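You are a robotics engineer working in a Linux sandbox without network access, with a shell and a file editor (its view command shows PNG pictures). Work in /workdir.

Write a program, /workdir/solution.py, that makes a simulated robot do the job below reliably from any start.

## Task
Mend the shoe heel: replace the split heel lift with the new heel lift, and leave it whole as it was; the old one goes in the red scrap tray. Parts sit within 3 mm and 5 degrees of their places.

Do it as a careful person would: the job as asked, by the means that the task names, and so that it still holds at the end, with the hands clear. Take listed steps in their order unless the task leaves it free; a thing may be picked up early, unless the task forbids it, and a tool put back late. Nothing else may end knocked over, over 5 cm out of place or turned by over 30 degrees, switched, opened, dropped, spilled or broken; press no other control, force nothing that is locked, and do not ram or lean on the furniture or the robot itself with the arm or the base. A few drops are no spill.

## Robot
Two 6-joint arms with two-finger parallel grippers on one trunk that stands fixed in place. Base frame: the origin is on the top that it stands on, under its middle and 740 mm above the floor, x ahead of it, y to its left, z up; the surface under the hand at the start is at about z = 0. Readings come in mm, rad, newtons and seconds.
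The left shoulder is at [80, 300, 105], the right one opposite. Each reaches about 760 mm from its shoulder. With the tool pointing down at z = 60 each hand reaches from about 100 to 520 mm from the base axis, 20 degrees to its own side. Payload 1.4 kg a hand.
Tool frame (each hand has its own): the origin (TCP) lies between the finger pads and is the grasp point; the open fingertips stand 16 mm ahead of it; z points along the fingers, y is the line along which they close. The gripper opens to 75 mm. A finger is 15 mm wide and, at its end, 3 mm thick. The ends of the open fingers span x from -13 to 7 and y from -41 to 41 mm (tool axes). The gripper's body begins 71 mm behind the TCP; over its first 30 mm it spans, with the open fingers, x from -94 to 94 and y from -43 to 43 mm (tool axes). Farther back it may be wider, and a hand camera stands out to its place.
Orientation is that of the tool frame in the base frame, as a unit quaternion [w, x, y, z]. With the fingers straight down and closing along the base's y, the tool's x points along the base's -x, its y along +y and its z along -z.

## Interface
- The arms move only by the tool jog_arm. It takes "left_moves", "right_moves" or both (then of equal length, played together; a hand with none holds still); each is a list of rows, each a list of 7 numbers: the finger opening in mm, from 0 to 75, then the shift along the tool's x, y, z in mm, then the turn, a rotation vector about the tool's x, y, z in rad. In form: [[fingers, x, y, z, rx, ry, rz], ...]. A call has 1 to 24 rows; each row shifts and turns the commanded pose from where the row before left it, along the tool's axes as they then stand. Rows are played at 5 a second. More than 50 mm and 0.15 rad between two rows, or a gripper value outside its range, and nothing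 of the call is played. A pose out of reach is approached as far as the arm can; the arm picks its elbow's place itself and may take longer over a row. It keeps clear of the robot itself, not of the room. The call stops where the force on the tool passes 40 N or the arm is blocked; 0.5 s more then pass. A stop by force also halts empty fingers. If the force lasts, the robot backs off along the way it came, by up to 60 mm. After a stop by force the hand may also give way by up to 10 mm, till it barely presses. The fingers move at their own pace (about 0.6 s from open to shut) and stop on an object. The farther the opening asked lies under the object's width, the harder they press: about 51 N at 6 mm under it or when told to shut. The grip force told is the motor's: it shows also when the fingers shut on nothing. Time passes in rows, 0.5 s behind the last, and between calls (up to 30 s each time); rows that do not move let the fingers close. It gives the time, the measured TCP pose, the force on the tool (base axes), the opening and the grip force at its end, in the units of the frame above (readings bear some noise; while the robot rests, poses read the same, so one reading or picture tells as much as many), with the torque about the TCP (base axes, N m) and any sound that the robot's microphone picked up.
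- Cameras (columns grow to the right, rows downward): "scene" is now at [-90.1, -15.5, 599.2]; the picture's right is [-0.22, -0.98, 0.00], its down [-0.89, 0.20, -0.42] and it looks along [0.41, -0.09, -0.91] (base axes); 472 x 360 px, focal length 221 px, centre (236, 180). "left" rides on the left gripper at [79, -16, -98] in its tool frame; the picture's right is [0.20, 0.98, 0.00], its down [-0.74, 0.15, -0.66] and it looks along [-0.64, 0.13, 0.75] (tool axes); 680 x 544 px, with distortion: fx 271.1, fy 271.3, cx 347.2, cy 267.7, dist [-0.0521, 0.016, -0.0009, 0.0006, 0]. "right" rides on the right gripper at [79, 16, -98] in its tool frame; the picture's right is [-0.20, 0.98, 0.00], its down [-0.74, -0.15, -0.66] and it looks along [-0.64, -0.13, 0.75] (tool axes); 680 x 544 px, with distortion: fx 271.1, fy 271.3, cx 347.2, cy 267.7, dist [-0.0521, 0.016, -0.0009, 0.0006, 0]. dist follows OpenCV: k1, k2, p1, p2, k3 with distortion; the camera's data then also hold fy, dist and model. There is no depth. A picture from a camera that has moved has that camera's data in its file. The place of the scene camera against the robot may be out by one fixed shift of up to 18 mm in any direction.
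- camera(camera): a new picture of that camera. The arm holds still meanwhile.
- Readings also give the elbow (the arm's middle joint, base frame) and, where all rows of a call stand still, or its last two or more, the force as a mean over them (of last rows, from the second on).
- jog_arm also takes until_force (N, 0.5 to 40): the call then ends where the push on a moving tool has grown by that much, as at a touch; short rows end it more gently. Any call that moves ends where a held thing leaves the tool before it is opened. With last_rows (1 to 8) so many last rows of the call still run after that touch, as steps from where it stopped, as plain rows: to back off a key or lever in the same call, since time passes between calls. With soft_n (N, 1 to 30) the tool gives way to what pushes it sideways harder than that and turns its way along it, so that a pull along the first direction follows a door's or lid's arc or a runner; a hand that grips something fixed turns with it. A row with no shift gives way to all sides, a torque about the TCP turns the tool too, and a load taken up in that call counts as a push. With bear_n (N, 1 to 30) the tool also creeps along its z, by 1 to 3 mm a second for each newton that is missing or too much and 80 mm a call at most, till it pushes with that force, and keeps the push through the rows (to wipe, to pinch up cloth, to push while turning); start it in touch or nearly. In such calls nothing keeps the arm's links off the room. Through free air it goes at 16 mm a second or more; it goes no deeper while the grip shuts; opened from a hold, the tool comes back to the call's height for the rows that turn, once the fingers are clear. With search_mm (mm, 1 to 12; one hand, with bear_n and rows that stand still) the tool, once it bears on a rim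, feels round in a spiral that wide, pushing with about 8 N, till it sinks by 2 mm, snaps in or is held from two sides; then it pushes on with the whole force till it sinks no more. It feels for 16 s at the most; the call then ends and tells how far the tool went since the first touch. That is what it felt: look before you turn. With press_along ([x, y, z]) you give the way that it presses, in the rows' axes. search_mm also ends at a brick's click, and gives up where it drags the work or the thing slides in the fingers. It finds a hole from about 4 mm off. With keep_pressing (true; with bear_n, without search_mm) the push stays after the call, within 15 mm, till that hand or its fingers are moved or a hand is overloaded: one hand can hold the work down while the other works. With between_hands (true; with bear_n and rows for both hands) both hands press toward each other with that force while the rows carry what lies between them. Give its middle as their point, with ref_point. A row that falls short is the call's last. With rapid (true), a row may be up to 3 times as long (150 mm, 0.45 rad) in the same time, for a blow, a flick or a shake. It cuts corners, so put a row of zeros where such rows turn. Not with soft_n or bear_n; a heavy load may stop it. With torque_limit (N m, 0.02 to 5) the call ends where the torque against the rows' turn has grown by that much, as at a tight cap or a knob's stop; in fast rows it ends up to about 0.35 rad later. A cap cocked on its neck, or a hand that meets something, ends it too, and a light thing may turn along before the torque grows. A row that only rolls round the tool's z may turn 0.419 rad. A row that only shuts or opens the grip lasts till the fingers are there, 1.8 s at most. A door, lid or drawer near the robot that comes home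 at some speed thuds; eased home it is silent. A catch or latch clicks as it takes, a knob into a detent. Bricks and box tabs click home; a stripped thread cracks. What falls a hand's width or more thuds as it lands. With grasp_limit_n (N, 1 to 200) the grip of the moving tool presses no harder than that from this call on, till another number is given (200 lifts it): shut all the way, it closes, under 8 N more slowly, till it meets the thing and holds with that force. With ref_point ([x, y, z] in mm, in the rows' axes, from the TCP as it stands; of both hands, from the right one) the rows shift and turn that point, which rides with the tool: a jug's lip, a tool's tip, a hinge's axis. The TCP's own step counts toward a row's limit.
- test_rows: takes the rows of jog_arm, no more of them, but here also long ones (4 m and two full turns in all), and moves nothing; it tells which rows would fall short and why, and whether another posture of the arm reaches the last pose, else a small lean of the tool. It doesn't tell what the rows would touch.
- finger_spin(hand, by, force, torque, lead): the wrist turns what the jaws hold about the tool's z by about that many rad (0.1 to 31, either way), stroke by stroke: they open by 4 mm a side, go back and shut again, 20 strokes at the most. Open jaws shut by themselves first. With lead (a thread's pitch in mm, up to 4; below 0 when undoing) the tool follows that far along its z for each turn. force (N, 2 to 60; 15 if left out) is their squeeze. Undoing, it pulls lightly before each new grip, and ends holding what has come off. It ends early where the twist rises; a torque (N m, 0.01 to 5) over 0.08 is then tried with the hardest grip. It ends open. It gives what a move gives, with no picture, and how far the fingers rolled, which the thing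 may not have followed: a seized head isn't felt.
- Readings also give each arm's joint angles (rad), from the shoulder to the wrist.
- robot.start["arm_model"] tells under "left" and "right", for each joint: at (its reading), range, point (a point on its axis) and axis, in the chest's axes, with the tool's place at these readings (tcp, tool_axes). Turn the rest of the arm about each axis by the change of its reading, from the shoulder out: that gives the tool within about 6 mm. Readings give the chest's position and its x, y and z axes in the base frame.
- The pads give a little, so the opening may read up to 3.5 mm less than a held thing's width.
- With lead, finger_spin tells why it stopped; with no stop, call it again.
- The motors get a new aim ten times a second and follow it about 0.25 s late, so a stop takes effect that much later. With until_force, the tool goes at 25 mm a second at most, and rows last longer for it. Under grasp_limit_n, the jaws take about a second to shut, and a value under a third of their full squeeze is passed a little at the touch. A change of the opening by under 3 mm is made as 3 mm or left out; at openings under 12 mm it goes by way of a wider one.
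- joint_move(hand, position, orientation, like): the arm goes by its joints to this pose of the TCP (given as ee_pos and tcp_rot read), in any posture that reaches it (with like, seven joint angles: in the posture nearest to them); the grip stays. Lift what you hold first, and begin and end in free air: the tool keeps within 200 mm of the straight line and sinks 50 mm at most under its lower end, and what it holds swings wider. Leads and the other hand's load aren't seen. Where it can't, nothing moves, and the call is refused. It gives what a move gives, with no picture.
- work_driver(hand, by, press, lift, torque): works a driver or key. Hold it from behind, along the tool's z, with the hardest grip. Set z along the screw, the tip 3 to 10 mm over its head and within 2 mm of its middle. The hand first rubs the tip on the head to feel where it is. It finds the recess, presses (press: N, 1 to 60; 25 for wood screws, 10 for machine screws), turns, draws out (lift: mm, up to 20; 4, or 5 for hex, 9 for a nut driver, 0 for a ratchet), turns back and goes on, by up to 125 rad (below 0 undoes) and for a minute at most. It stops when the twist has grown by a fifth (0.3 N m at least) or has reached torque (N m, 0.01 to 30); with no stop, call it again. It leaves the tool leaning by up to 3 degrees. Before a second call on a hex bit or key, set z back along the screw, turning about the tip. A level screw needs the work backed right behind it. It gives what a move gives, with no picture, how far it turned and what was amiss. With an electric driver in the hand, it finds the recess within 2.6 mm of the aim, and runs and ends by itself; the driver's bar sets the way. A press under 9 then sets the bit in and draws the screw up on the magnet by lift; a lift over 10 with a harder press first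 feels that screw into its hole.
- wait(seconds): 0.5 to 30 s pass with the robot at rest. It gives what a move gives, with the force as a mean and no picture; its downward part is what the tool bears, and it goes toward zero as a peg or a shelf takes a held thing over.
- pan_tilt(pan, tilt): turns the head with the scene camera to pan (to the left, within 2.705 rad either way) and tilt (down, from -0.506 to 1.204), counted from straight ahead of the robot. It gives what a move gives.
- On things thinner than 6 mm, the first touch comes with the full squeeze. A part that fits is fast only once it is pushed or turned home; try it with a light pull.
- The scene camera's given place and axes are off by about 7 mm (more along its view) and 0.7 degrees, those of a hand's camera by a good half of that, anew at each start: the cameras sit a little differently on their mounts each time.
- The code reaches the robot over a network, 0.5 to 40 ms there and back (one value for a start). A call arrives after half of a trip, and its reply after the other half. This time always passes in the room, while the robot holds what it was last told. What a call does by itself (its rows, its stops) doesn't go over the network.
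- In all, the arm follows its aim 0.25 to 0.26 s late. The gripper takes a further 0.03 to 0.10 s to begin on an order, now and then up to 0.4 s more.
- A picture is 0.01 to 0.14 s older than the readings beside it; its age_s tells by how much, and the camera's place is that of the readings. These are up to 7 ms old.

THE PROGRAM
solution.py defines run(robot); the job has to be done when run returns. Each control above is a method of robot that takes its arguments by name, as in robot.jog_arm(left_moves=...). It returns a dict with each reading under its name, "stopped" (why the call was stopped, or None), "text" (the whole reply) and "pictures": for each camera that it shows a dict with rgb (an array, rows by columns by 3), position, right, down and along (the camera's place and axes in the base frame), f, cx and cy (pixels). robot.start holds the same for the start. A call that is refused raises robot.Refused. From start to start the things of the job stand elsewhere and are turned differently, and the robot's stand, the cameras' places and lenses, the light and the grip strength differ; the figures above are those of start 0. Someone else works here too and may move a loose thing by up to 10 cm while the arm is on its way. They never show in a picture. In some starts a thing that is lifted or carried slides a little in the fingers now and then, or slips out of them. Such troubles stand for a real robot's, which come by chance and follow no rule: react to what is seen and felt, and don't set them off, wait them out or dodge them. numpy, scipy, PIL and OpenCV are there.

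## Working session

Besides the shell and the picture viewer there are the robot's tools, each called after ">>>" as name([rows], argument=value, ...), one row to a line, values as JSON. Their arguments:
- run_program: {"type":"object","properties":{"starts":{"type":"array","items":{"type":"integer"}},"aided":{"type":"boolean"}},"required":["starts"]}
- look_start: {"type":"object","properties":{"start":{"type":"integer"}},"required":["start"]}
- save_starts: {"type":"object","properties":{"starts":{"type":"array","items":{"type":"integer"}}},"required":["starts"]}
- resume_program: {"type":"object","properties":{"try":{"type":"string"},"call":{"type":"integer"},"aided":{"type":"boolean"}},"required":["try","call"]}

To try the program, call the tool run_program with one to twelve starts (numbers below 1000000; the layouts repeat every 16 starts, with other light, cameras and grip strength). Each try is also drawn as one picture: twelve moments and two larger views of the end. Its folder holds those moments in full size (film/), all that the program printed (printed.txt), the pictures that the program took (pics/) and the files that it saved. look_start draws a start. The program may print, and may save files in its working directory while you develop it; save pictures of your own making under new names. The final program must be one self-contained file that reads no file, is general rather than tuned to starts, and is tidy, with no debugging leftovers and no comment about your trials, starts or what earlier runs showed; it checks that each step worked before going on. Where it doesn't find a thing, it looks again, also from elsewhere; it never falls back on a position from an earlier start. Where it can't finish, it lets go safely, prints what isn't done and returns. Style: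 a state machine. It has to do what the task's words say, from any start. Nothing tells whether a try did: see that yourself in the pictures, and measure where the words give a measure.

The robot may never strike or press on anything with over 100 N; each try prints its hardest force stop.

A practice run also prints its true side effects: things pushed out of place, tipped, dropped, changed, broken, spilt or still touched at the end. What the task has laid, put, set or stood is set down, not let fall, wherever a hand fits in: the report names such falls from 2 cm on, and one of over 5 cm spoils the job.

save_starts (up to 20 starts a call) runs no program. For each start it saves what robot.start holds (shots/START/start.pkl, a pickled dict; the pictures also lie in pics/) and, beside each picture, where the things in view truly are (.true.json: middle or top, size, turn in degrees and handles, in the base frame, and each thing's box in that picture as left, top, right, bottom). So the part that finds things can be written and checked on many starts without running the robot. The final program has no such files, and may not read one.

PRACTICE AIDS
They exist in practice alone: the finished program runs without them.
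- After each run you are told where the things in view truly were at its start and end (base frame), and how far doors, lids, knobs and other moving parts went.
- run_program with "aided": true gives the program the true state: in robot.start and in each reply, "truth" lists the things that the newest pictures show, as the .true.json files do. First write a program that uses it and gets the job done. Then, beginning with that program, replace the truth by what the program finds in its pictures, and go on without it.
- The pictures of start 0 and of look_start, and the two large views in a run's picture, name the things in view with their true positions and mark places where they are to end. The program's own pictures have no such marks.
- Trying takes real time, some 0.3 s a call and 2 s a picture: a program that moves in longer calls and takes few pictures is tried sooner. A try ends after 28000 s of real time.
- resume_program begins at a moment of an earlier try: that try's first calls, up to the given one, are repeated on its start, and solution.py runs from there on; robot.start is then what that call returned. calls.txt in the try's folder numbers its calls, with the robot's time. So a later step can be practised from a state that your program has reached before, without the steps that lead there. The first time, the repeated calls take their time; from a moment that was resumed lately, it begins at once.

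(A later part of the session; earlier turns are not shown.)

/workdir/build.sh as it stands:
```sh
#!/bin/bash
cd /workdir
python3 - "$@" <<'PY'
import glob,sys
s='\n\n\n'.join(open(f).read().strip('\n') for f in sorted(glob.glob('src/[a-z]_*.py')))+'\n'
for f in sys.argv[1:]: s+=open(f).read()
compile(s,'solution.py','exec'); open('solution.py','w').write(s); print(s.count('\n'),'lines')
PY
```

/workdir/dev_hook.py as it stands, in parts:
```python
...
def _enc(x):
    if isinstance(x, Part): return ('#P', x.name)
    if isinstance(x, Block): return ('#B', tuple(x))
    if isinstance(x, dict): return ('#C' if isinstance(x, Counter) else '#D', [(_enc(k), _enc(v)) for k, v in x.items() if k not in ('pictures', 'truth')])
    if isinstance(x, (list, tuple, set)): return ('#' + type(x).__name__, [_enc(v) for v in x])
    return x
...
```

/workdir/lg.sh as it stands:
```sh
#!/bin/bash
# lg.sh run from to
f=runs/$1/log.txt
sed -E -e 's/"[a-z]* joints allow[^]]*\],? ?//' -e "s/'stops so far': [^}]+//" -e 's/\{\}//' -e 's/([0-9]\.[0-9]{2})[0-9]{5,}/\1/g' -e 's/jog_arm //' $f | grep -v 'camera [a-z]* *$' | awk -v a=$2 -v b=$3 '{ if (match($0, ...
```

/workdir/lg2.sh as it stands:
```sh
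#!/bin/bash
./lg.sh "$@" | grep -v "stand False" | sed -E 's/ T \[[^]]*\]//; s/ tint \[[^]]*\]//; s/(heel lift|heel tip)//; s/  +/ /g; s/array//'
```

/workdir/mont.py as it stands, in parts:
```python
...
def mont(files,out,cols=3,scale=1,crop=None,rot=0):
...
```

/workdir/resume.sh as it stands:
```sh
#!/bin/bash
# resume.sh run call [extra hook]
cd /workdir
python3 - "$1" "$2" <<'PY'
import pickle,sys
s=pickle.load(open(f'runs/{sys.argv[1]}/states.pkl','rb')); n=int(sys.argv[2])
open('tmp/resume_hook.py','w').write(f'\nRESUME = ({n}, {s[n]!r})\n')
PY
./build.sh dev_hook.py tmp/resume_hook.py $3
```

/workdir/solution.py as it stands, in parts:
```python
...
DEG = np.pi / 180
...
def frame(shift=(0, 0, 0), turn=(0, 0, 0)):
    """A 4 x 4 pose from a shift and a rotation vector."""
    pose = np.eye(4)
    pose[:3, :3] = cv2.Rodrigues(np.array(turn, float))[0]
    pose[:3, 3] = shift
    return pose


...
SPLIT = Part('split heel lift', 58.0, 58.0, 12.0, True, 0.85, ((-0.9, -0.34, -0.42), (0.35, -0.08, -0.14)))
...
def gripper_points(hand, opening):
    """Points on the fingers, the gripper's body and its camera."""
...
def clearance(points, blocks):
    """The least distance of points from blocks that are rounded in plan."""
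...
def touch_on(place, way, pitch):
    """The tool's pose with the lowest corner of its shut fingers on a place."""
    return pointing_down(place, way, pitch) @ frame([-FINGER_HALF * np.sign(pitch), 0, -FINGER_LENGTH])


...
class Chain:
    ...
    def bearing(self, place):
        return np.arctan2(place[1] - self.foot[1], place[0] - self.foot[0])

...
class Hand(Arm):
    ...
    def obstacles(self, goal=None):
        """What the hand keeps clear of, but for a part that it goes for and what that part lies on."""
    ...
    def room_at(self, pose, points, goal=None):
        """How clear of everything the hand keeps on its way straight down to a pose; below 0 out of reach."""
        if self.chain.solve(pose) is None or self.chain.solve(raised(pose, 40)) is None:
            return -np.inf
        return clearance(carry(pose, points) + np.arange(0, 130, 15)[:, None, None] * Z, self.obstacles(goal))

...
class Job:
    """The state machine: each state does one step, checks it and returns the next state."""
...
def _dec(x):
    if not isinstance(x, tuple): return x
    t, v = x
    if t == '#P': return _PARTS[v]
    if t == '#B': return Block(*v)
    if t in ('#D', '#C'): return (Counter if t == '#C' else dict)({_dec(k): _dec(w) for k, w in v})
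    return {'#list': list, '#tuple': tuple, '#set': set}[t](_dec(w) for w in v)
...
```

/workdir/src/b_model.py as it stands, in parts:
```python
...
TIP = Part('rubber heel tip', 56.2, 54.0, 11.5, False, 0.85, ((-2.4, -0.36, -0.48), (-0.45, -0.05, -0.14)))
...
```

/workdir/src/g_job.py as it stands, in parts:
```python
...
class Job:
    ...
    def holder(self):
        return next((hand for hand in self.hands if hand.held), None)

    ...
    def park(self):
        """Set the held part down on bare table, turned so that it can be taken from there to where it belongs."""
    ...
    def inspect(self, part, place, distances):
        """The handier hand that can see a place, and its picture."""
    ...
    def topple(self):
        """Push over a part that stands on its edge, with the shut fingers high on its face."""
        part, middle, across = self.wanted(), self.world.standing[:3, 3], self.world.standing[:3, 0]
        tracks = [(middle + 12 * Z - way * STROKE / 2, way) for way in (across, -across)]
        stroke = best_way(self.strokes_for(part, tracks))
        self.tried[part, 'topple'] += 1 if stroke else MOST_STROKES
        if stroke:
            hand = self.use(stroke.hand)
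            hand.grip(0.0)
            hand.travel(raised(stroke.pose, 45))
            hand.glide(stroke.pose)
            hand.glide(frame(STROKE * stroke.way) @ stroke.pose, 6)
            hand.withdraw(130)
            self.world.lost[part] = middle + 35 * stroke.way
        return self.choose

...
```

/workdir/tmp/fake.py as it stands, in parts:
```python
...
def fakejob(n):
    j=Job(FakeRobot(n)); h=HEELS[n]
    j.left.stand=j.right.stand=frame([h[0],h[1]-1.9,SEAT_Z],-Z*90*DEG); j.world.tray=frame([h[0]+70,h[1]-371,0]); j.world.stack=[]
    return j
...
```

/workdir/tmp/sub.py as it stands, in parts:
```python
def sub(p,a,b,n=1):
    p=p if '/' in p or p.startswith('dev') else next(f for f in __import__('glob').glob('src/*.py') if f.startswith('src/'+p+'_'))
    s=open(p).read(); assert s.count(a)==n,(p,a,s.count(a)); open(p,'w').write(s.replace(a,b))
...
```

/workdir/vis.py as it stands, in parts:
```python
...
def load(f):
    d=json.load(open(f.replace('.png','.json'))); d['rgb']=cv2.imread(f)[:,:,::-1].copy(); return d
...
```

View /workdir/runs/042_start99/film.png

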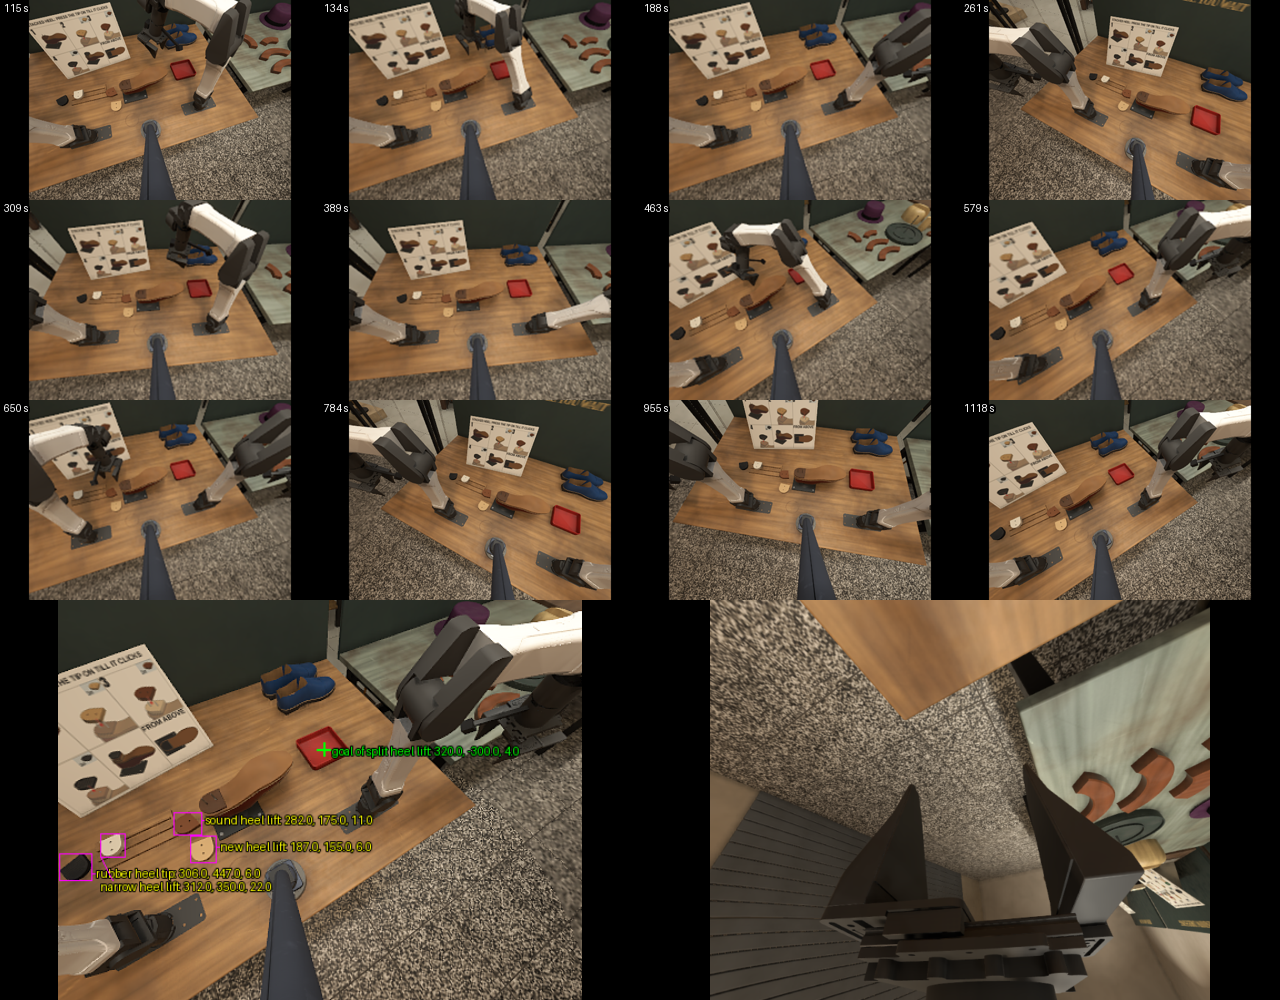

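```bash
cd /workdir && cat tmp/lib.py | head -40; cat mont.py; ls runs/042_start99/pics | sort -n | head -40 | tr '\n' ' '; cat > tmp/t.py <<'E'
import pickle,numpy as np
exec(open('solution.py').read())
s=pickle.load(open('runs/042_start99/states.pkl','rb'))
print(list(s))
start,own=pickle.loads(s[127])
w=_dec(own[1]); print(w['standing'], w['lost'], w['lying'].keys()); print(_dec(own[2])['stand'])
E
python3 - < tmp/t.py
```

```text
import glob, pickle, sys, json, time, os
for f in sorted(glob.glob('src/[a-z]_*.py')): exec(compile(open(f).read(), f, 'exec'))
import vis
np.set_printoptions(precision=2,suppress=True,linewidth=170)
def pics(n,cam): return sorted(glob.glob(f'data/{n}/pics/*_{cam}.png'))
def truth(n): return json.load(open(f'data/{n}/truth2.json'))
def tpose(t,part):
    p=frame(t['centre'],Z*t['yaw']*DEG); return p@frame(-centre_of(part))
def drawfit(s,model,pose,box=None,scale=2,gamma=.8,extra=()):
    o=Outline(s,model,pose);px=o.place(pose)[0];c=o.clarities(pose)>.4
    rgb=s.rgb.copy(); rgb[s.covered>0]=rgb[s.covered>0]*.7+[0,0,70]
    return vis.zoom({'rgb':rgb.clip(0,255).astype(np.uint8)},box or (0,0,s.width,s.height),scale,lines=extra,pts=[(px[c],(0,255,0)),(px[~c],(255,0,255))],gamma=gamma)
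def tile(ims,cols):
    h=max(i.shape[0] for i in ims);w=max(i.shape[1] for i in ims);W=np.zeros((h*((len(ims)+cols-1)//cols),w*cols,3),np.uint8)
    for k,i in enumerate(ims): W[(k//cols)*h:(k//cols)*h+i.shape[0],(k%cols)*w:(k%cols)*w+i.shape[1]]=i
    return W
def cover_hand(s,hand,mount,opening):
    for side,o in finger_outlines(hand,opening):
        root=np.array([[x,y+opening/2,-66] for x in (-36,10) for y in (0,25)])*[1,side,1]
        s.cover(carry(inverse(mount),np.vstack([o,root])))
    s.cover(carry(inverse(mount),corners_of((-45,-60,-110),(25,60,-62))))
def handshot(f,hand,opening=75,mounts={}):
    d=os.path.dirname(f); 
    if (d,hand) not in mounts:
        s0=Shot(vis.load(f'{d}/000_{hand}.png')); mounts[d,hand]=inverse(fit_model(s0,finger_model(hand,75),inverse(MOUNTS[hand]),spread(4,.4),20).pose)
    s=Shot(vis.load(f)); cover_hand(s,hand,mounts[d,hand],opening); s.mount=mounts[d,hand]; return s
def runpics(run):
    """call number -> picture file"""
    calls=[l.split() for l in open(f'runs/{run}/calls.txt')]
    ns=[int(c[0]) for c in calls if c[-1]=='camera']
    fs=[f for f in sorted(glob.glob(f'runs/{run}/pics/*.png'),key=lambda f:int(os.path.basename(f).split('_')[0])) if not os.path.basename(f).startswith('000')]
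    assert len(ns)==len(fs),(len(ns),len(fs))
    return dict(zip(ns,fs))
import sys
from PIL import Image, ImageDraw
def mont(files,out,cols=3,scale=1,crop=None,rot=0):
    ims=[]
    for f in files:
        im=Image.open(f).convert('RGB')
        if crop: im=im.crop(crop)
        if rot: im=im.rotate(rot,expand=True)
        im=im.resize((int(im.width*scale),int(im.height*scale)),Image.LANCZOS)
        ImageDraw.Draw(im).text((3,3),'/'.join(f.split('/')[-3:]).replace('pics/',''),fill=(0,255,0))
        ims.append(im)
    w=max(i.width for i in ims);h=max(i.height for i in ims)
    W=Image.new('RGB',(w*min(cols,len(ims)),h*((len(ims)+cols-1)//cols)))
    for k,i in enumerate(ims): W.paste(i,((k%cols)*w,(k//cols)*h))
    W.save(out)
if __name__=='__main__':
    import argparse
    a=argparse.ArgumentParser();a.add_argument('f',nargs='+');a.add_argument('-o',default='tmp/m.png');a.add_argument('-c',type=int,default=3);a.add_argument('-s',type=float,default=1);a.add_argument('-b');a.add_argument('-r',type=int,default=0)
    a=a.parse_args(); mont(a.f,a.o,a.c,a.s,tuple(map(int,a.b.split(','))) if a.b else None,a.r)
100_right.json 100_right.png 104_scene.json 104_scene.png 106_scene.json 106_scene.png 110_right.json 110_right.png 113_right.json 113_right.png 116_right.json 116_right.png 118_right.json 118_right.png 120_right.json 120_right.png 126_left.json 126_left.png 132_right.json 132_right.png 138_left.json 138_left.png 144_right.json 144_right.png 148_right.json 148_right.png 150_right.json 150_right.png 152_right.json 152_right.png 155_right.json 155_right.png 158_right.json 158_right.png 162_scene.json 162_scene.png 164_scene.json 164_scene.png 167_right.json 167_right.png [79, 127, 214, 217, 304, 307, 393, 396, 481, 484, 569, 572]
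[[   0.7    0.7    0.   326.2]
 [  -0.7    0.7    0.  -104.1]
 [   0.     0.     1.    24.8]
 [   0.     0.     0.     1. ]] {Part(name='split heel lift', length=58.0, width=58.0, height=12.0, holes=True, clarity=0.85, tint=((-0.9, -0.34, -0.42), (0.35, -0.08, -0.14))): array([ 357.6, -139.6,  160. ])} dict_keys([Part(name='new heel lift', length=58.0, width=58.0, height=12.0, holes=True, clarity=0.81, tint=((-0.1, -0.3, -0.17), (0.75, 0.1, 0.2))), Part(name='rubber heel tip', length=56.2, width=54.0, height=11.5, holes=False, clarity=0.85, tint=((-2.4, -0.36, -0.48), (-0.45, -0.05, -0.14))), Part(name='sound heel lift', length=57.5, width=56.0, height=12.0, holes=True, clarity=0.78, tint=((-1.0, 0.08, -0.12), (0.15, 0.45, 0.36)))])
[[  0.    1.    0.  248.9]
 [ -1.    0.    0.   72.2]
 [  0.    0.    1.  101.9]
 [  0.    0.    0.    1. ]]
```

```bash
cd /workdir && P=runs/042_start99/pics; python3 mont.py $P/100_right.png $P/110_right.png $P/113_right.png $P/116_right.png $P/118_right.png $P/120_right.png -c 3 -s 0.7
```

```text
(no output)
```

View /workdir/tmp/m.png

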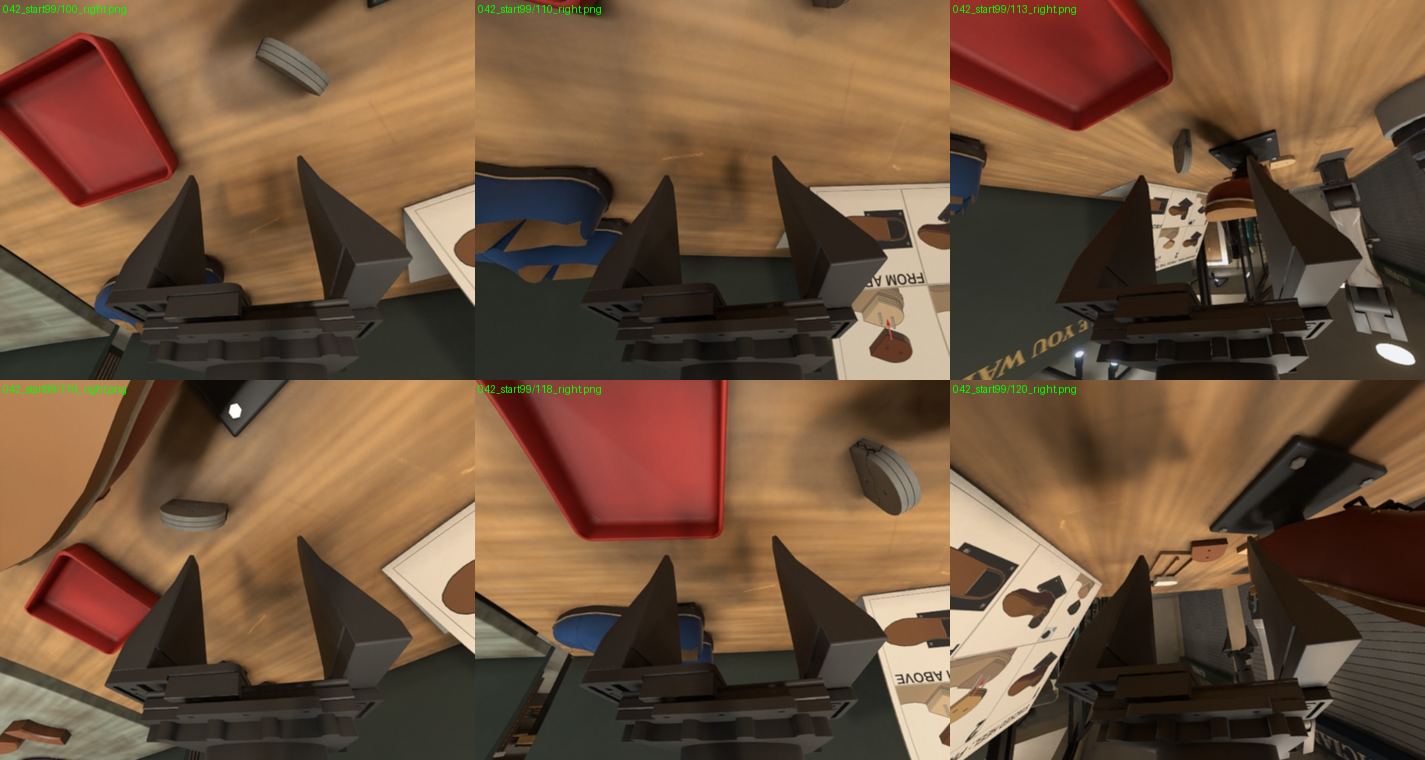

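```bash
cd /workdir && cat > tmp/t.py <<'E'
import pickle,numpy as np
exec(open('solution.py').read())
s=pickle.load(open('runs/042_start99/states.pkl','rb'))
start,own=pickle.loads(s[127])
class R: pass
r=R(); r.start=_dec(start); r.Refused=Exception
job=Job(r)
for o, d in zip((job, job.world, job.left, job.right, job.left.chain, job.right.chain), own): vars(o).update(_dec(d))
part=SPLIT; middle,across=job.world.standing[:3,3],job.world.standing[:3,0]
blocks=job.left.obstacles(part)
for way in (across,-across):
  for up,on in ((35,35),(24,16),(20,12)):
    start=middle+12*Z-way*up; L=up+on
    rooms=[clearance((start + share * L * way) * (X + Y) + 3 * Z, blocks) for share in (0, 0.3, 0.6, 1)]
    best=[]
    for hand, turn, pitch in product(job.hands, np.arange(-120, 121, 30) * DEG, (-20, -5, 10, 25)):
        points = gripper_points(hand.side, 0.0)
        tool = touch_on(start, hand.chain.bearing(start) + turn, pitch * DEG)
        best.append((round(min(hand.room_at(tool, points, part),hand.room_at(frame(L*way)@tool, points, part)),1),hand.side,round(turn/DEG),pitch))
    print(way,up,on,np.array(rooms),sorted(best)[::-1][:4])
E
python3 - < tmp/t.py
```

```text
[ 0.7 -0.7  0. ] 35 35 [54.  56.6 62.5 75.6] [(np.float64(-16.1), 'left', 120, -20), (np.float64(-18.0), 'right', -90, -20), (np.float64(-21.3), 'right', -30, -5), (np.float64(-22.9), 'left', -30, 25)]
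[ 0.7 -0.7  0. ] 24 16 [54.9 57.  60.2 66. ] [(np.float64(-13.1), 'right', -30, -5), (np.float64(-13.1), 'right', -90, -20), (np.float64(-14.4), 'left', 120, -20), (np.float64(-16.5), 'right', -60, -5)]
[ 0.7 -0.7  0. ] 20 12 [55.5 57.4 60.  64.4] [(np.float64(-9.7), 'right', -90, -20), (np.float64(-10.1), 'right', -30, -5), (np.float64(-13.9), 'right', -60, -5), (np.float64(-14.4), 'left', 120, -20)]
[-0.7  0.7 -0. ] 35 35 [75.6 65.2 58.2 54. ] [(np.float64(-16.5), 'left', 120, -20), (np.float64(-17.4), 'right', -30, -5), (np.float64(-22.2), 'right', -90, -20), (np.float64(-23.1), 'right', -30, 10)]
[-0.7  0.7 -0. ] 24 16 [69.7 64.4 60.2 56.2] [(np.float64(-4.6), 'right', -30, -5), (np.float64(-11.9), 'right', -90, -20), (np.float64(-12.5), 'right', -30, 10), (np.float64(-13.6), 'right', -60, -5)]
[-0.7  0.7 -0. ] 20 12 [67.8 63.7 60.5 57. ] [(np.float64(-1.9), 'right', -30, -5), (np.float64(-7.4), 'right', -90, -20), (np.float64(-10.3), 'right', -30, 10), (np.float64(-10.4), 'right', -60, -5)]
```

```bash
cd /workdir && cat > tmp/fakejob.py <<'E'
import pickle,numpy as np
exec(open('solution.py').read())
def load(run,n):
    s=pickle.load(open(f'runs/{run}/states.pkl','rb'))
    start,own=pickle.loads(s[n])
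    class R: pass
    r=R(); r.start=_dec(start); r.Refused=Exception
    job=Job(r)
    for o, d in zip((job, job.world, job.left, job.right, job.left.chain, job.right.chain), own): vars(o).update(_dec(d))
    return job
E
cat > tmp/t.py <<'E'
exec(open('tmp/fakejob.py').read())
job=load('042_start99',127)
part=SPLIT; middle,across=job.world.standing[:3,3],job.world.standing[:3,0]
import time
for way in (across,-across):
  for up,on in ((35,35),(24,16)):
    start=middle+12*Z-way*up; L=up+on
    best=[];t=time.time()
    for hand, turn, pitch, roll in product(job.hands, np.arange(-120, 121, 30) * DEG, (-20, -5, 10, 25,45),(0,-25,25)):
        points = gripper_points(hand.side, 0.0)
        tool = touch_on(start, hand.chain.bearing(start) + turn, pitch * DEG)
        tool = tool@frame(16*Z,X*roll*DEG)@frame(-16*Z)
        best.append((round(float(min(hand.room_at(tool, points, part),hand.room_at(frame(L*way)@tool, points, part))),1),hand.side,round(turn/DEG),pitch,roll))
    print(way,up,on,sorted(best)[::-1][:6],round(time.time()-t,1))
E
python3 - < tmp/t.py
```

```text
[ 0.7 -0.7  0. ] 35 35 [(0.8, 'left', -30, 45, 25), (-11.3, 'left', 60, -5, 25), (-12.8, 'right', 0, 10, -25), (-13.8, 'left', 0, 25, 25), (-14.2, 'right', 30, 25, -25), (-15.4, 'right', 30, 45, -25)] 2.0
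[ 0.7 -0.7  0. ] 24 16 [(7.2, 'left', -30, 45, 25), (-2.6, 'left', 60, -20, 25), (-3.9, 'left', 60, -5, 25), (-6.2, 'right', 30, 45, -25), (-6.2, 'right', 0, 10, -25), (-8.3, 'right', 30, 25, -25)] 2.1
[-0.7  0.7 -0. ] 35 35 [(0.7, 'left', -30, 45, 25), (-7.0, 'right', 30, 10, -25), (-11.7, 'left', 60, -5, 25), (-13.8, 'left', 0, 25, 25), (-15.3, 'right', 30, 25, -25), (-15.7, 'left', -60, 45, 0)] 2.1
[-0.7  0.7 -0. ] 24 16 [(11.6, 'left', -30, 45, 25), (2.8, 'left', 60, -20, 25), (0.2, 'left', 60, -5, 25), (-1.5, 'right', 30, 10, -25), (-3.5, 'right', 0, -5, -25), (-4.0, 'right', -30, -20, -25)] 2.1
```

```bash
cd /workdir && python3 - <<'E'
exec(open('tmp/sub.py').read())
import inspect; print(inspect.getsource(sub) if False else open('tmp/sub.py').read())
E
sed -i 's/tracks = \[(middle + 12 \* Z - way \* STROKE \/ 2, way) for way in (across, -across)\]/tracks = [(middle + 12 * Z - 28 * way, way) for way in (across, -across)]/' src/g_job.py && grep -n "tracks = " src/g_job.py
cat > tmp/exp.py <<'E'

def FIRST(job):
    job.wanted = lambda: TIP
    state = job.choose
    for k in range(10):
        try: state = state()
        except Trouble as t: print(t); state = job.recover
        if state.__name__ in ('put_on', 'turn_over'): print('READY', state.__name__); break
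    if job.holder(): job.park()
def _own(o): return _enc({k: v for k, v in vars(o).items() if k not in ('robot', 'world', 'chain', 'left', 'right', 'hands', 'head_views', 'survey', 'wanted')})
E
./resume.sh 039_start153 97 tmp/exp.py
```

```text
def sub(p,a,b,n=1):
    p=p if '/' in p or p.startswith('dev') else next(f for f in __import__('glob').glob('src/*.py') if f.startswith('src/'+p+'_'))
    s=open(p).read(); assert s.count(a)==n,(p,a,s.count(a)); open(p,'w').write(s.replace(a,b))
def between(p,a,b,new):
    f=next(f for f in __import__('glob').glob('src/*.py') if f.startswith('src/'+p+'_'))
    s=open(f).read(); i=s.index(a); k=s.index(b,i) if b else len(s); open(f,'w').write(s[:i]+new+s[k:])

435:        tracks = [(middle + 12 * Z - 28 * way, way) for way in (across, -across)]
1846 lines
```

>>> resume_program(try="039_start153", call=97, aided=true)

```text
start 153: the program ran to its end; ended at 292 s after 72 calls; force stops 0; side effects: none; picture: runs/043_start153/film.png
truly, at the start (base frame, mm): new heel lift middle [215.0, 220.0, 6.0], turned -91.0 degrees; sound heel lift middle [250.0, 21.0, 120.0], turned -90.0 degrees; rubber heel tip middle [250.0, 20.0, 132.0], turned -90.0 degrees; split heel lift middle [250.0, 21.0, 108.0], turned -90.0 degrees; red scrap tray top [320.0, -350.0, 4.0], turned -90.0 degrees; narrow heel lift middle [312.0, 300.0, 22.0], turned 0.0 degrees; lift board middle [310.0, 250.0, 8.0], turned -90.0 degrees; red scrap tray middle [320.0, -350.0, 15.0], turned -90.0 degrees; leaflet middle [635.0, 338.0, 133.0], turned -87.0 degrees; mended loafer middle [578.0, -437.0, 44.0], turned -82.0 degrees; mended loafer middle [682.0, -423.0, 44.0], turned -82.0 degrees
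truly, at the end (base frame, mm): new heel lift middle [215.0, 220.0, 6.0], turned -91.0 degrees; sound heel lift middle [250.0, 21.0, 120.0], turned -90.0 degrees; rubber heel tip middle [112.0, 576.0, 6.0], turned 140.0 degrees; split heel lift middle [250.0, 21.0, 108.0], turned -90.0 degrees; red scrap tray top [320.0, -350.0, 4.0], turned -90.0 degrees; narrow heel lift middle [312.0, 300.0, 22.0], turned 0.0 degrees; lift board middle [310.0, 250.0, 8.0], turned -90.0 degrees; red scrap tray middle [320.0, -350.0, 15.0], turned -90.0 degrees
READY turn_over
search:rubber#97 topple:rubber#137 search:rubber#145 pick_up:rubber#147 park:rubber#158
```

```bash
cd /workdir && ./lg2.sh 043_start153 134 158; cat > tmp/t.py <<'E'
exec(open('tmp/lib.py').read())
import mont
fs=sorted(glob.glob('runs/043_start153/pics/*.png'),key=lambda f:int(os.path.basename(f).split('_')[0]))
print([os.path.basename(f) for f in fs])
mont.mont([fs[1]]+fs[-9:-4],'tmp/m.png',3,0.7)
E
python3 - < tmp/t.py
```

```text
 #134 211.7 left 24 [84.4, 583.6, 184.2] F [-0.2, 1.7, 1.6] g 74.8 0.1 
 #135 213.2 left 5 [-1.9, 566.3, 182.2] F [-1.04, 2.39, 1.39] g 74.8 0.1 
 #136 218.2 right 22 [266.1, -144.6, 220.6] F [1.52, 1.09, 2.03] g 75.0 0.1 
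 stand True 0.93/140 [228.8 30.3 102.2] -88.9 off [ 0. 0.4 1. 3.7 -1.2 0.3] 
 inspect rubber [ 263.6 -122.8 127.7] right
 sighted 0.69/70 []
 tracked rubber 14 
== topple rubber t=218.2 #137
 #138 243.9 right 23 [-22.0, -592.3, 203.8] F [-0.15, 0.21, 1.08] g 75.0 0.1 
 #139 245.4 left 3 [-1.8, 564.2, 181.8] F [-0.08, 1.4, 0.73] g 0.0 39.3 
 #140 249.8 left 19 [444.6, 497.7, 100.6] F [-3.58, -2.84, -1.55] g 0.0 39.8 
 #141 250.5 joint_move left 0 [444.6, 497.7, 100.8] F [-3.2, -1.1, -1.9] g 0.0 39.7 
 #142 252.6 left 8 [451.0, 503.0, 53.3] F [-0.2, -0.21, 0.62] g 0.0 39.4 
 #143 256.0 left 14 [385.2, 478.3, 48.4] F [2.96, 1.4, 0.36] g 0.0 39.6 
 #144 258.5 left 10 [389.4, 479.6, 130.3] F [-2.74, -2.01, -1.3] g 0.0 39.6 
 #145 260.2 left 3 [389.4, 479.7, 130.4] F [-2.61, -1.72, -1.44] g 75.0 0.0 
== search rubber t=260.2 #145
 #146 261.5 left 4 [378.9, 495.9, 87.7] F [0.47, 0.35, 0.83] g 75.0 0.0 
 inspect rubber [389.9 491.9 0. ] left
 sighted 0.98/65 [(0.98, [388.0, 494.0, -3.0], 11)]
 tracked rubber 1 [388.2 493.5 -2.9]
== pick_up rubber t=261.5 #147
 #148 262.9 left 3 [379.0, 495.8, 86.3] F [3.0, 1.84, 0.88] g 75.0 0.1 
 inspect rubber [388.2 493.5 -2.9] left
 sighted 0.97/67 [(0.97, [389.0, 493.0, -3.0], 2)]
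 tracked rubber 1 [389.2 493.4 -3.1]
 grips left [(22.0, 131, 0, -25), (19.0, 115, 0, 15), (19.0, 113, 180, 15), (18.5, 112, 0, 20)]
 grips right []
 #150 267.1 left 16 [381.0, 506.4, 69.4] F [-0.3, 0.22, 0.83] g 75.0 0.1 
 part rubber 0.97/83 0.98/52 (([386.9, 488.7, -2.9]), 111, 3, [-0.81, -0.21, -0.31])
 #152 268.4 left 4 [381.7, 501.7, 42.4] F [-0.53, 0.18, 0.64] g 75.0 0.1 
 part rubber 0.98/52 (([388.6, 487.3, -2.8]), 111, 3, [-0.87, -0.23, -0.33])
 #154 269.8 left 4 [381.2, 500.0, 24.8] F [-0.21, 0.65, 1.9] g 74.9 0.1 
 approach err [-1.3 0.6 1.6]
 part rubber 0.95/52 (([388.1, 488.7, -2.5]), 111, 2, [-0.85, -0.23, -0.33])
 #156 271.7 left 3 [383.5, 501.4, 24.3] F [0.43, 1.45, 3.38] g 51.0 55.1 
 #157 273.5 left 6 [387.2, 503.9, 65.0] F [0.17, 0.01, -1.84] g 51.0 55.1 
 held rubber 0.94/52 tips [18.5 -0.6 5.8] rot [-0.2 24.2 1.1]
== park rubber t=273.5 #158
['118_left.png', '121_left.png', '124_scene.png', '126_scene.png', '128_left.png', '130_left.png', '133_left.png', '135_left.png', '137_left.png', '140_left.png', '146_right.png', '153_left.png', '156_left.png', '158_left.png', '160_left.png', '165_right.png', '177_left.png', '179_left.png', '181_left.png', '183_left.png', '185_left.png', '189_left.png', '192_left.png', '195_left.png']
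```

View /workdir/tmp/m.png

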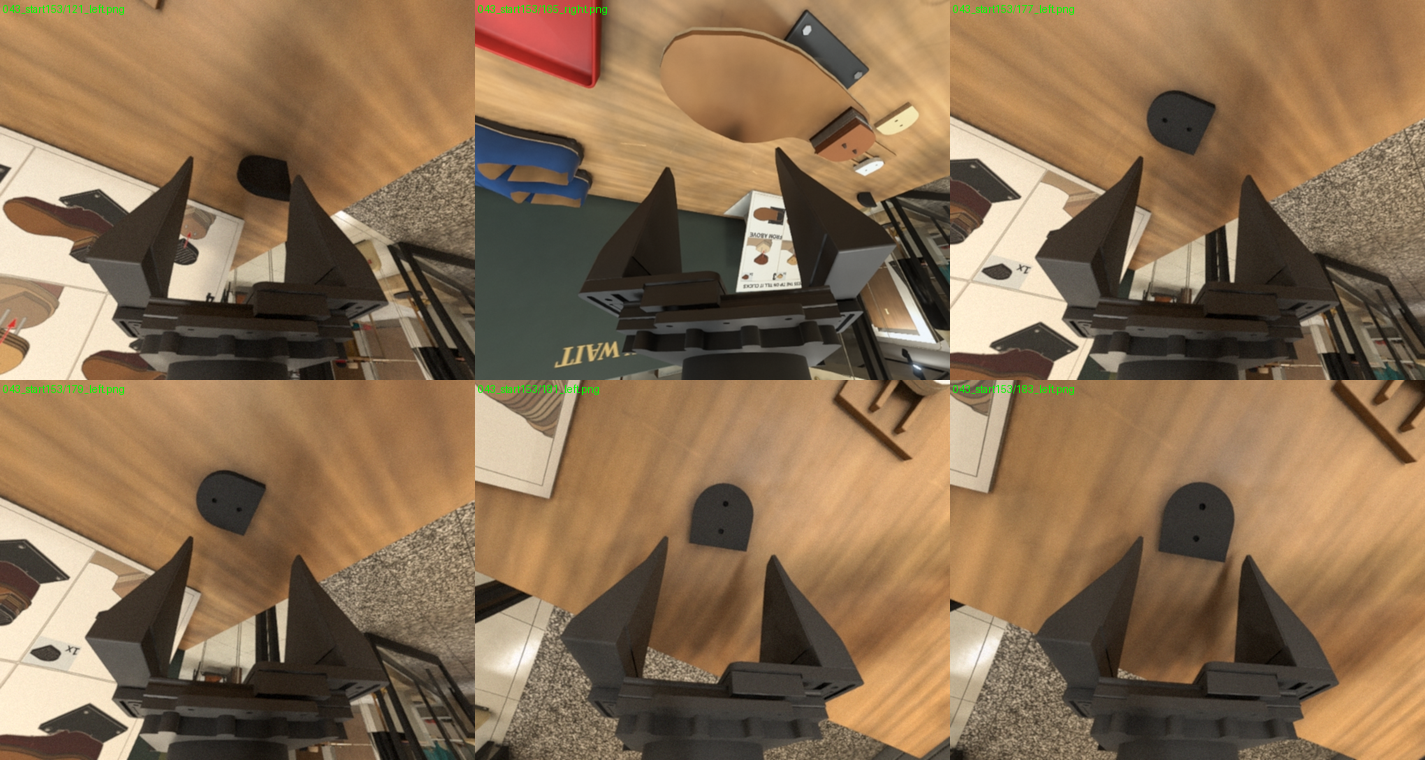

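```bash
cd /workdir && sed -i "s/range(10)/range(26)/; s/in ('put_on', 'turn_over')/in ('put_on',)/" tmp/exp.py && ./resume.sh 039_start153 97 tmp/exp.py
```

```text
1846 lines
```

>>> resume_program(try="039_start153", call=97, aided=true)

```text
start 153: the program ran to its end; ended at 491 s after 163 calls; force stops 0; side effects: none; picture: runs/044_start153/film.png
truly, at the start (base frame, mm): new heel lift middle [215.0, 220.0, 6.0], turned -91.0 degrees; sound heel lift middle [250.0, 21.0, 120.0], turned -90.0 degrees; rubber heel tip middle [250.0, 20.0, 132.0], turned -90.0 degrees; split heel lift middle [250.0, 21.0, 108.0], turned -90.0 degrees; red scrap tray top [320.0, -350.0, 4.0], turned -90.0 degrees; narrow heel lift middle [312.0, 300.0, 22.0], turned 0.0 degrees; lift board middle [310.0, 250.0, 8.0], turned -90.0 degrees; red scrap tray middle [320.0, -350.0, 15.0], turned -90.0 degrees; leaflet middle [635.0, 338.0, 133.0], turned -87.0 degrees; mended loafer middle [578.0, -437.0, 44.0], turned -82.0 degrees; mended loafer middle [682.0, -423.0, 44.0], turned -82.0 degrees
truly, at the end (base frame, mm): new heel lift middle [215.0, 220.0, 6.0], turned -91.0 degrees; sound heel lift middle [250.0, 21.0, 120.0], turned -90.0 degrees; rubber heel tip middle [178.0, 549.0, 6.0], turned 64.0 degrees; split heel lift middle [250.0, 21.0, 108.0], turned -90.0 degrees; red scrap tray top [320.0, -350.0, 4.0], turned -90.0 degrees; narrow heel lift middle [312.0, 300.0, 22.0], turned 0.0 degrees; lift board middle [310.0, 250.0, 8.0], turned -90.0 degrees; red scrap tray middle [320.0, -350.0, 15.0], turned -90.0 degrees
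READY put_on
search:rubber#97 topple:rubber#145 search:rubber#152 pick_up:rubber#154 turn_over:rubber#165 pick_up:rubber#184 search:rubber#187 topple:rubber#227 search:rubber#235 pick_up:rubber#237 park:rubber#250
```

```bash
cd /workdir && ./resume.sh 039_start155 86 tmp/exp.py
```

```text
1846 lines
```

>>> resume_program(try="039_start155", call=86, aided=true)

```text
start 155: the program ran to its end; ended at 1117 s after 474 calls; force stops 0; side effects: none; picture: runs/045_start155/film.png
truly, at the start (base frame, mm): new heel lift middle [343.0, 168.0, 11.0], turned -6.0 degrees; sound heel lift middle [250.0, 71.0, 120.0], turned -90.0 degrees; rubber heel tip middle [250.0, 70.0, 132.0], turned -90.0 degrees; split heel lift middle [250.0, 71.0, 108.0], turned -90.0 degrees; red scrap tray top [320.0, -300.0, 4.0], turned -90.0 degrees; red scrap tray middle [320.0, -300.0, 15.0], turned -90.0 degrees; narrow heel lift middle [307.0, 344.0, 22.0], turned -6.0 degrees; lift board middle [300.0, 294.0, 8.0], turned -96.0 degrees; leaflet middle [550.0, 328.0, 133.0], turned -86.0 degrees; mended loafer middle [578.0, -387.0, 44.0], turned -82.0 degrees; mended loafer middle [682.0, -373.0, 44.0], turned -82.0 degrees
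truly, at the end (base frame, mm): new heel lift middle [343.0, 168.0, 11.0], turned -6.0 degrees; sound heel lift middle [250.0, 71.0, 120.0], turned -90.0 degrees; rubber heel tip middle [304.0, 653.0, 27.0], turned 140.0 degrees; split heel lift middle [250.0, 71.0, 108.0], turned -90.0 degrees; red scrap tray top [320.0, -300.0, 4.0], turned -90.0 degrees; red scrap tray middle [320.0, -300.0, 15.0], turned -90.0 degrees; narrow heel lift middle [307.0, 344.0, 22.0], turned -6.0 degrees; short brim piece middle [435.0, -906.0, 12.0], turned -86.0 degrees; lift board middle [300.0, 294.0, 8.0], turned -96.0 degrees
the rubber heel tip is nowhere to be seen
the rubber heel tip is nowhere to be seen
the rubber heel tip is nowhere to be seen
inspect: the right hand was held back on its way
search:rubber#86 pick_up:rubber#111 search:rubber#116! recover:rubber#200 search:rubber#203 topple:rubber#252 search:rubber#252! recover:rubber#337 search:rubber#340! recover:rubber#431 search:rubber#434 recover:rubber#483 pick_up:rubber#530 search:rubber#534 pick_up:rubber#545 search:rubber#548
```

```bash
cd /workdir && ./resume.sh 039_start156 108 tmp/exp.py
```

```text
1846 lines
```

>>> resume_program(try="039_start156", call=108, aided=true)

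```text
start 156: the program ran to its end; ended at 351 s after 97 calls; force stops 0; side effects: none; picture: runs/046_start156/film.png
truly, at the start (base frame, mm): new heel lift middle [248.0, 52.0, 6.0], turned 112.0 degrees; sound heel lift middle [200.0, -29.0, 120.0], turned -90.0 degrees; rubber heel tip middle [200.0, -30.0, 132.0], turned -90.0 degrees; split heel lift middle [200.0, -29.0, 108.0], turned -90.0 degrees; red scrap tray top [270.0, -400.0, 4.0], turned -90.0 degrees; leaflet middle [526.0, 205.0, 133.0], turned -95.0 degrees; narrow heel lift middle [262.0, 250.0, 22.0], turned 0.0 degrees; lift board middle [260.0, 200.0, 8.0], turned -90.0 degrees; red scrap tray middle [270.0, -400.0, 15.0], turned -90.0 degrees; mended loafer middle [528.0, -487.0, 44.0], turned -82.0 degrees; mended loafer middle [632.0, -473.0, 44.0], turned -82.0 degrees
truly, at the end (base frame, mm): new heel lift middle [248.0, 52.0, 6.0], turned 112.0 degrees; sound heel lift middle [200.0, -29.0, 120.0], turned -90.0 degrees; rubber heel tip middle [238.0, 531.0, 6.0], turned 50.0 degrees; split heel lift middle [200.0, -29.0, 108.0], turned -90.0 degrees; red scrap tray top [270.0, -400.0, 4.0], turned -90.0 degrees; narrow heel lift middle [262.0, 250.0, 22.0], turned 0.0 degrees; lift board middle [260.0, 200.0, 8.0], turned -90.0 degrees; red scrap tray middle [270.0, -400.0, 15.0], turned -90.0 degrees; leaflet middle [526.0, 205.0, 133.0], turned -95.0 degrees
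READY put_on
search:rubber#108 topple:rubber#147 search:rubber#155 pick_up:rubber#157 park:rubber#170 pick_up:rubber#181 park:rubber#194
```

```bash
cd /workdir && ./lg2.sh 045_start155 104 118 | cut -c1-170; echo ...; ./lg2.sh 045_start155 478 486 | cut -c1-170; echo; ./lg2.sh 044_start153 165 187 | cut -c1-170; cat > tmp/t.py <<'E'
exec(open('tmp/fakejob.py').read())
job=load('045_start155',252)
print(job.world.standing)
E
python3 - < tmp/t.py
```

```text
 #104 153.4 left 1 [358.3, 66.8, 93.9] F [0.25, -0.14, 1.37] g 74.9 0.1 
 inspect rubber [338. 49.6 -0.2] left
 sighted 0.67/68 0.52/45 [(0.67, [279.0, 90.0, -7.0], 20), (0.52, [273.0, 10.0, -1.0], 4)]
 #106 156.4 left 11 [355.3, 132.0, 89.5] F [-2.29, 1.82, -0.63] g 74.9 0.0 
 stand True 0.87/92 [251.3 87. 101.6] -92.5 off [ 0. -0.9 -1.1 2.5 5. 0.1] 
 inspect rubber [320. 140. -0.2] left
 sighted 0.67/70 0.47/66 [(0.67, [285.0, 102.0, -2.0], 7), (0.47, [283.0, 19.0, 0.0], 3)]
 #108 162.3 left 24 [-2.1, 582.6, 178.2] F [-0.96, 2.12, 1.58] g 74.9 0.0 
 #109 167.8 right 24 [396.4, -269.1, 138.5] F [-2.7, -0.3, -2.1] g 74.9 0.1 
 #110 169.8 right 7 [368.7, -123.5, 127.8] F [-2.05, -1.0, -0.93] g 74.9 0.0 
 inspect rubber [335.4 -70.4 -0.2] right
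 sighted 0.91/39 0.73/57 0.68/57 [(0.91, [210.0, 0.0, 1.0], 2), (0.73, [254.0, 59.0, -5.0], 4), (0.68, [283.0, 0.0, 4.0], 4)]
 tracked rubber 8 [209.6 0.4 0.9]
== pick_up rubber t=169.8 #111
 #112 175.5 right 24 [99.9, -588.0, 175.9] F [0.2, -2.1, 1.8] g 74.9 0.0 
 #113 177.5 right 7 [-14.2, -571.3, 184.2] F [-0.89, -1.76, 1.89] g 74.9 0.1 
 #114 182.9 left 24 [147.3, 32.2, 182.5] F [0.4, -1.7, 1.7] g 74.9 0.0 
 #115 184.5 left 5 [147.5, 32.6, 131.2] F [0.55, -2.26, 0.96] g 74.9 0.0 
 inspect rubber [209.6 0.4 0.9] left
 sighted 0.69/70 0.72/70 0.75/67 0.61/65 [(0.75, [239.0, 88.0, -4.0], 12), (0.72, [242.0, -6.0, 4.0], 10), (0.69, [260.0, -5.0, 7.0], 3), (0.61, [266.0, 59.0, 5.0], 13)]
 tracked rubber 1 
== search rubber t=184.5 #116
 #117 187.2 left 9 [238.8, 25.2, 183.2] F [-1.43, 2.15, -1.74] g 74.9 0.1 
 inspect rubber [248. 12.1 101.6] left
 sighted 0.60/63 0.49/69 0.58/58 [(0.6, [114.0, -122.0, 110.0], 8), (0.58, [114.0, -75.0, 97.0], 7)]
...
 #478 990.8 joint_move left 0 [113.8, 86.1, 81.8] F [0.5, 1.3, -0.9] g 74.9 0.0 
 #479 994.1 left 14 [240.8, 181.6, 95.2] F [0.31, -0.38, 1.11] g 74.9 0.0 
 stand True 0.97/100 [242.5 69.1 101.9] -90.6 off [ 0. -0.6 0.5 1.6 1.2 0.9] 
 inspect rubber [242.8 160.5 -0.1] left
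 sighted 0.77/65 0.72/72 0.68/76 [(0.77, [271.0, 94.0, -1.0], 15), (0.72, [210.0, 80.0, -4.0], 3), (0.68, [208.0, 10.0, 1.0], 8)]
 #481 999.2 left 21 [-17.1, 582.5, 184.8] F [0.31, -2.39, -2.32] g 74.9 0.0 
 #482 1004.7 right 24 [561.1, -412.8, 103.1] F [-6.1, -1.4, 2.9] g 74.9 0.1 
 #483 1006.2 right 5 [615.1, -304.3, 94.9] F [-4.61, -1.7, 2.11] g 74.9 0.1 
== recover rubber t=1006.2 #483
 #484 1007.0 joint_move right 0 [613.9, -303.1, 88.8] F [-0.5, 0.5, 0.0] g 74.9 0.1 
 #485 1008.1 right 3 [613.9, -303.1, 88.9] F [-0.43, -0.04, -0.23] g 74.9 0.0 
 #486 1009.9 right 6 [612.5, -302.8, 132.3] F [-5.06, 0.09, -2.02] g 74.9 0.0 
 inspect rubber [ 648.4 -281.6 0.9] None

== turn_over rubber t=297.7 #165
 #166 298.7 joint_move left 0 [383.8, 501.3, 58.2] F [0.3, -1.8, -1.2] g 50.6 54.4 
 #167 304.0 left 24 [236.4, 631.8, 156.3] F [-0.6, -2.4, -2.3] g 50.6 54.6 
 #168 305.1 left 3 [226.7, 635.8, 180.3] F [-0.77, -2.64, -1.98] g 50.6 54.4 
 held rubber 0.95/52 tips [18.3 -0.5 6. ] rot [-1.2 22.5 -0.5]
 #170 308.6 left 14 [35.8, 672.3, 183.0] F [0.17, -3.27, -2.01] g 50.6 54.1 
 held rubber 0.96/52 tips [18.2 -0.4 6.2] rot [-0.2 22.4 -0.3]
 #172 314.0 left 23 [371.1, 505.7, 183.9] F [-2.51, -1.85, -1.71] g 50.6 54.7 
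 held rubber 0.92/52 tips [18.3 -0.6 6.3] rot [-0.6 22.2 -0.4]
 #174 319.6 left 24 [444.1, 476.3, 101.9] F [2.4, 1.4, 0.3] g 50.6 54.5 
 #175 321.1 left 5 [444.8, 470.1, 92.0] F [-0.01, 0.22, 1.22] g 50.6 54.7 
 held rubber 0.99/52 tips [18.2 -0.8 6.9] rot [-2.2 21.6 -0.9]
 #177 323.1 left 7 [444.8, 467.2, 52.0] F [0.5, -0.31, 0.9] g 50.6 54.9 
 #178 324.6 left 5 [448.7, 469.4, 46.9] F [-1.07, -0.53, 3.45] g 50.6 54.9 
 push (12,) 6.7 lag [ -1. 23. 20. -16. -2. -2.]
 #179 328.8 left 18 [414.2, 455.9, 44.1] F [5.3, 1.3, 5.2] g 52.5 14.2 
 #180 329.5 joint_move left 0 [415.0, 456.1, 45.3] F [-1.5, 0.0, 1.1] g 52.5 13.6 
 #181 330.6 left 3 [415.1, 456.2, 45.4] F [-0.03, -0.35, -0.44] g 52.5 13.6 
 #182 331.9 left 3 [415.1, 456.3, 45.5] F [-0.16, -0.17, -0.46] g 74.5 0.0 
 #183 333.7 left 6 [416.2, 456.5, 85.5] F [0.24, -0.45, -1.88] g 74.5 0.0 
 #184 334.4 left 1 [416.3, 456.5, 85.6] F [0.32, 0.02, -1.68] g 74.5 0.1 
== pick_up rubber t=334.4 #184
 #185 335.2 joint_move left 0 [416.3, 456.6, 85.5] F [0.3, 0.0, -0.5] g 74.5 0.1 
 #186 338.7 left 15 [405.6, 466.2, 99.2] F [1.48, 0.33, 0.77] g 74.5 0.1 
 inspect rubber [413.6 462.8 0. ] left
 sighted 0.70/64 0.94/31 [(0.7, [411.0, 517.0, 14.0], 14)]
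 tracked rubber 1 
== search rubber t=338.7 #187
[[  1.    0.    0.  276.9]
 [ -0.    1.    0.   51. ]
 [  0.    0.    1.   43.1]
 [  0.    0.    0.    1. ]]
```

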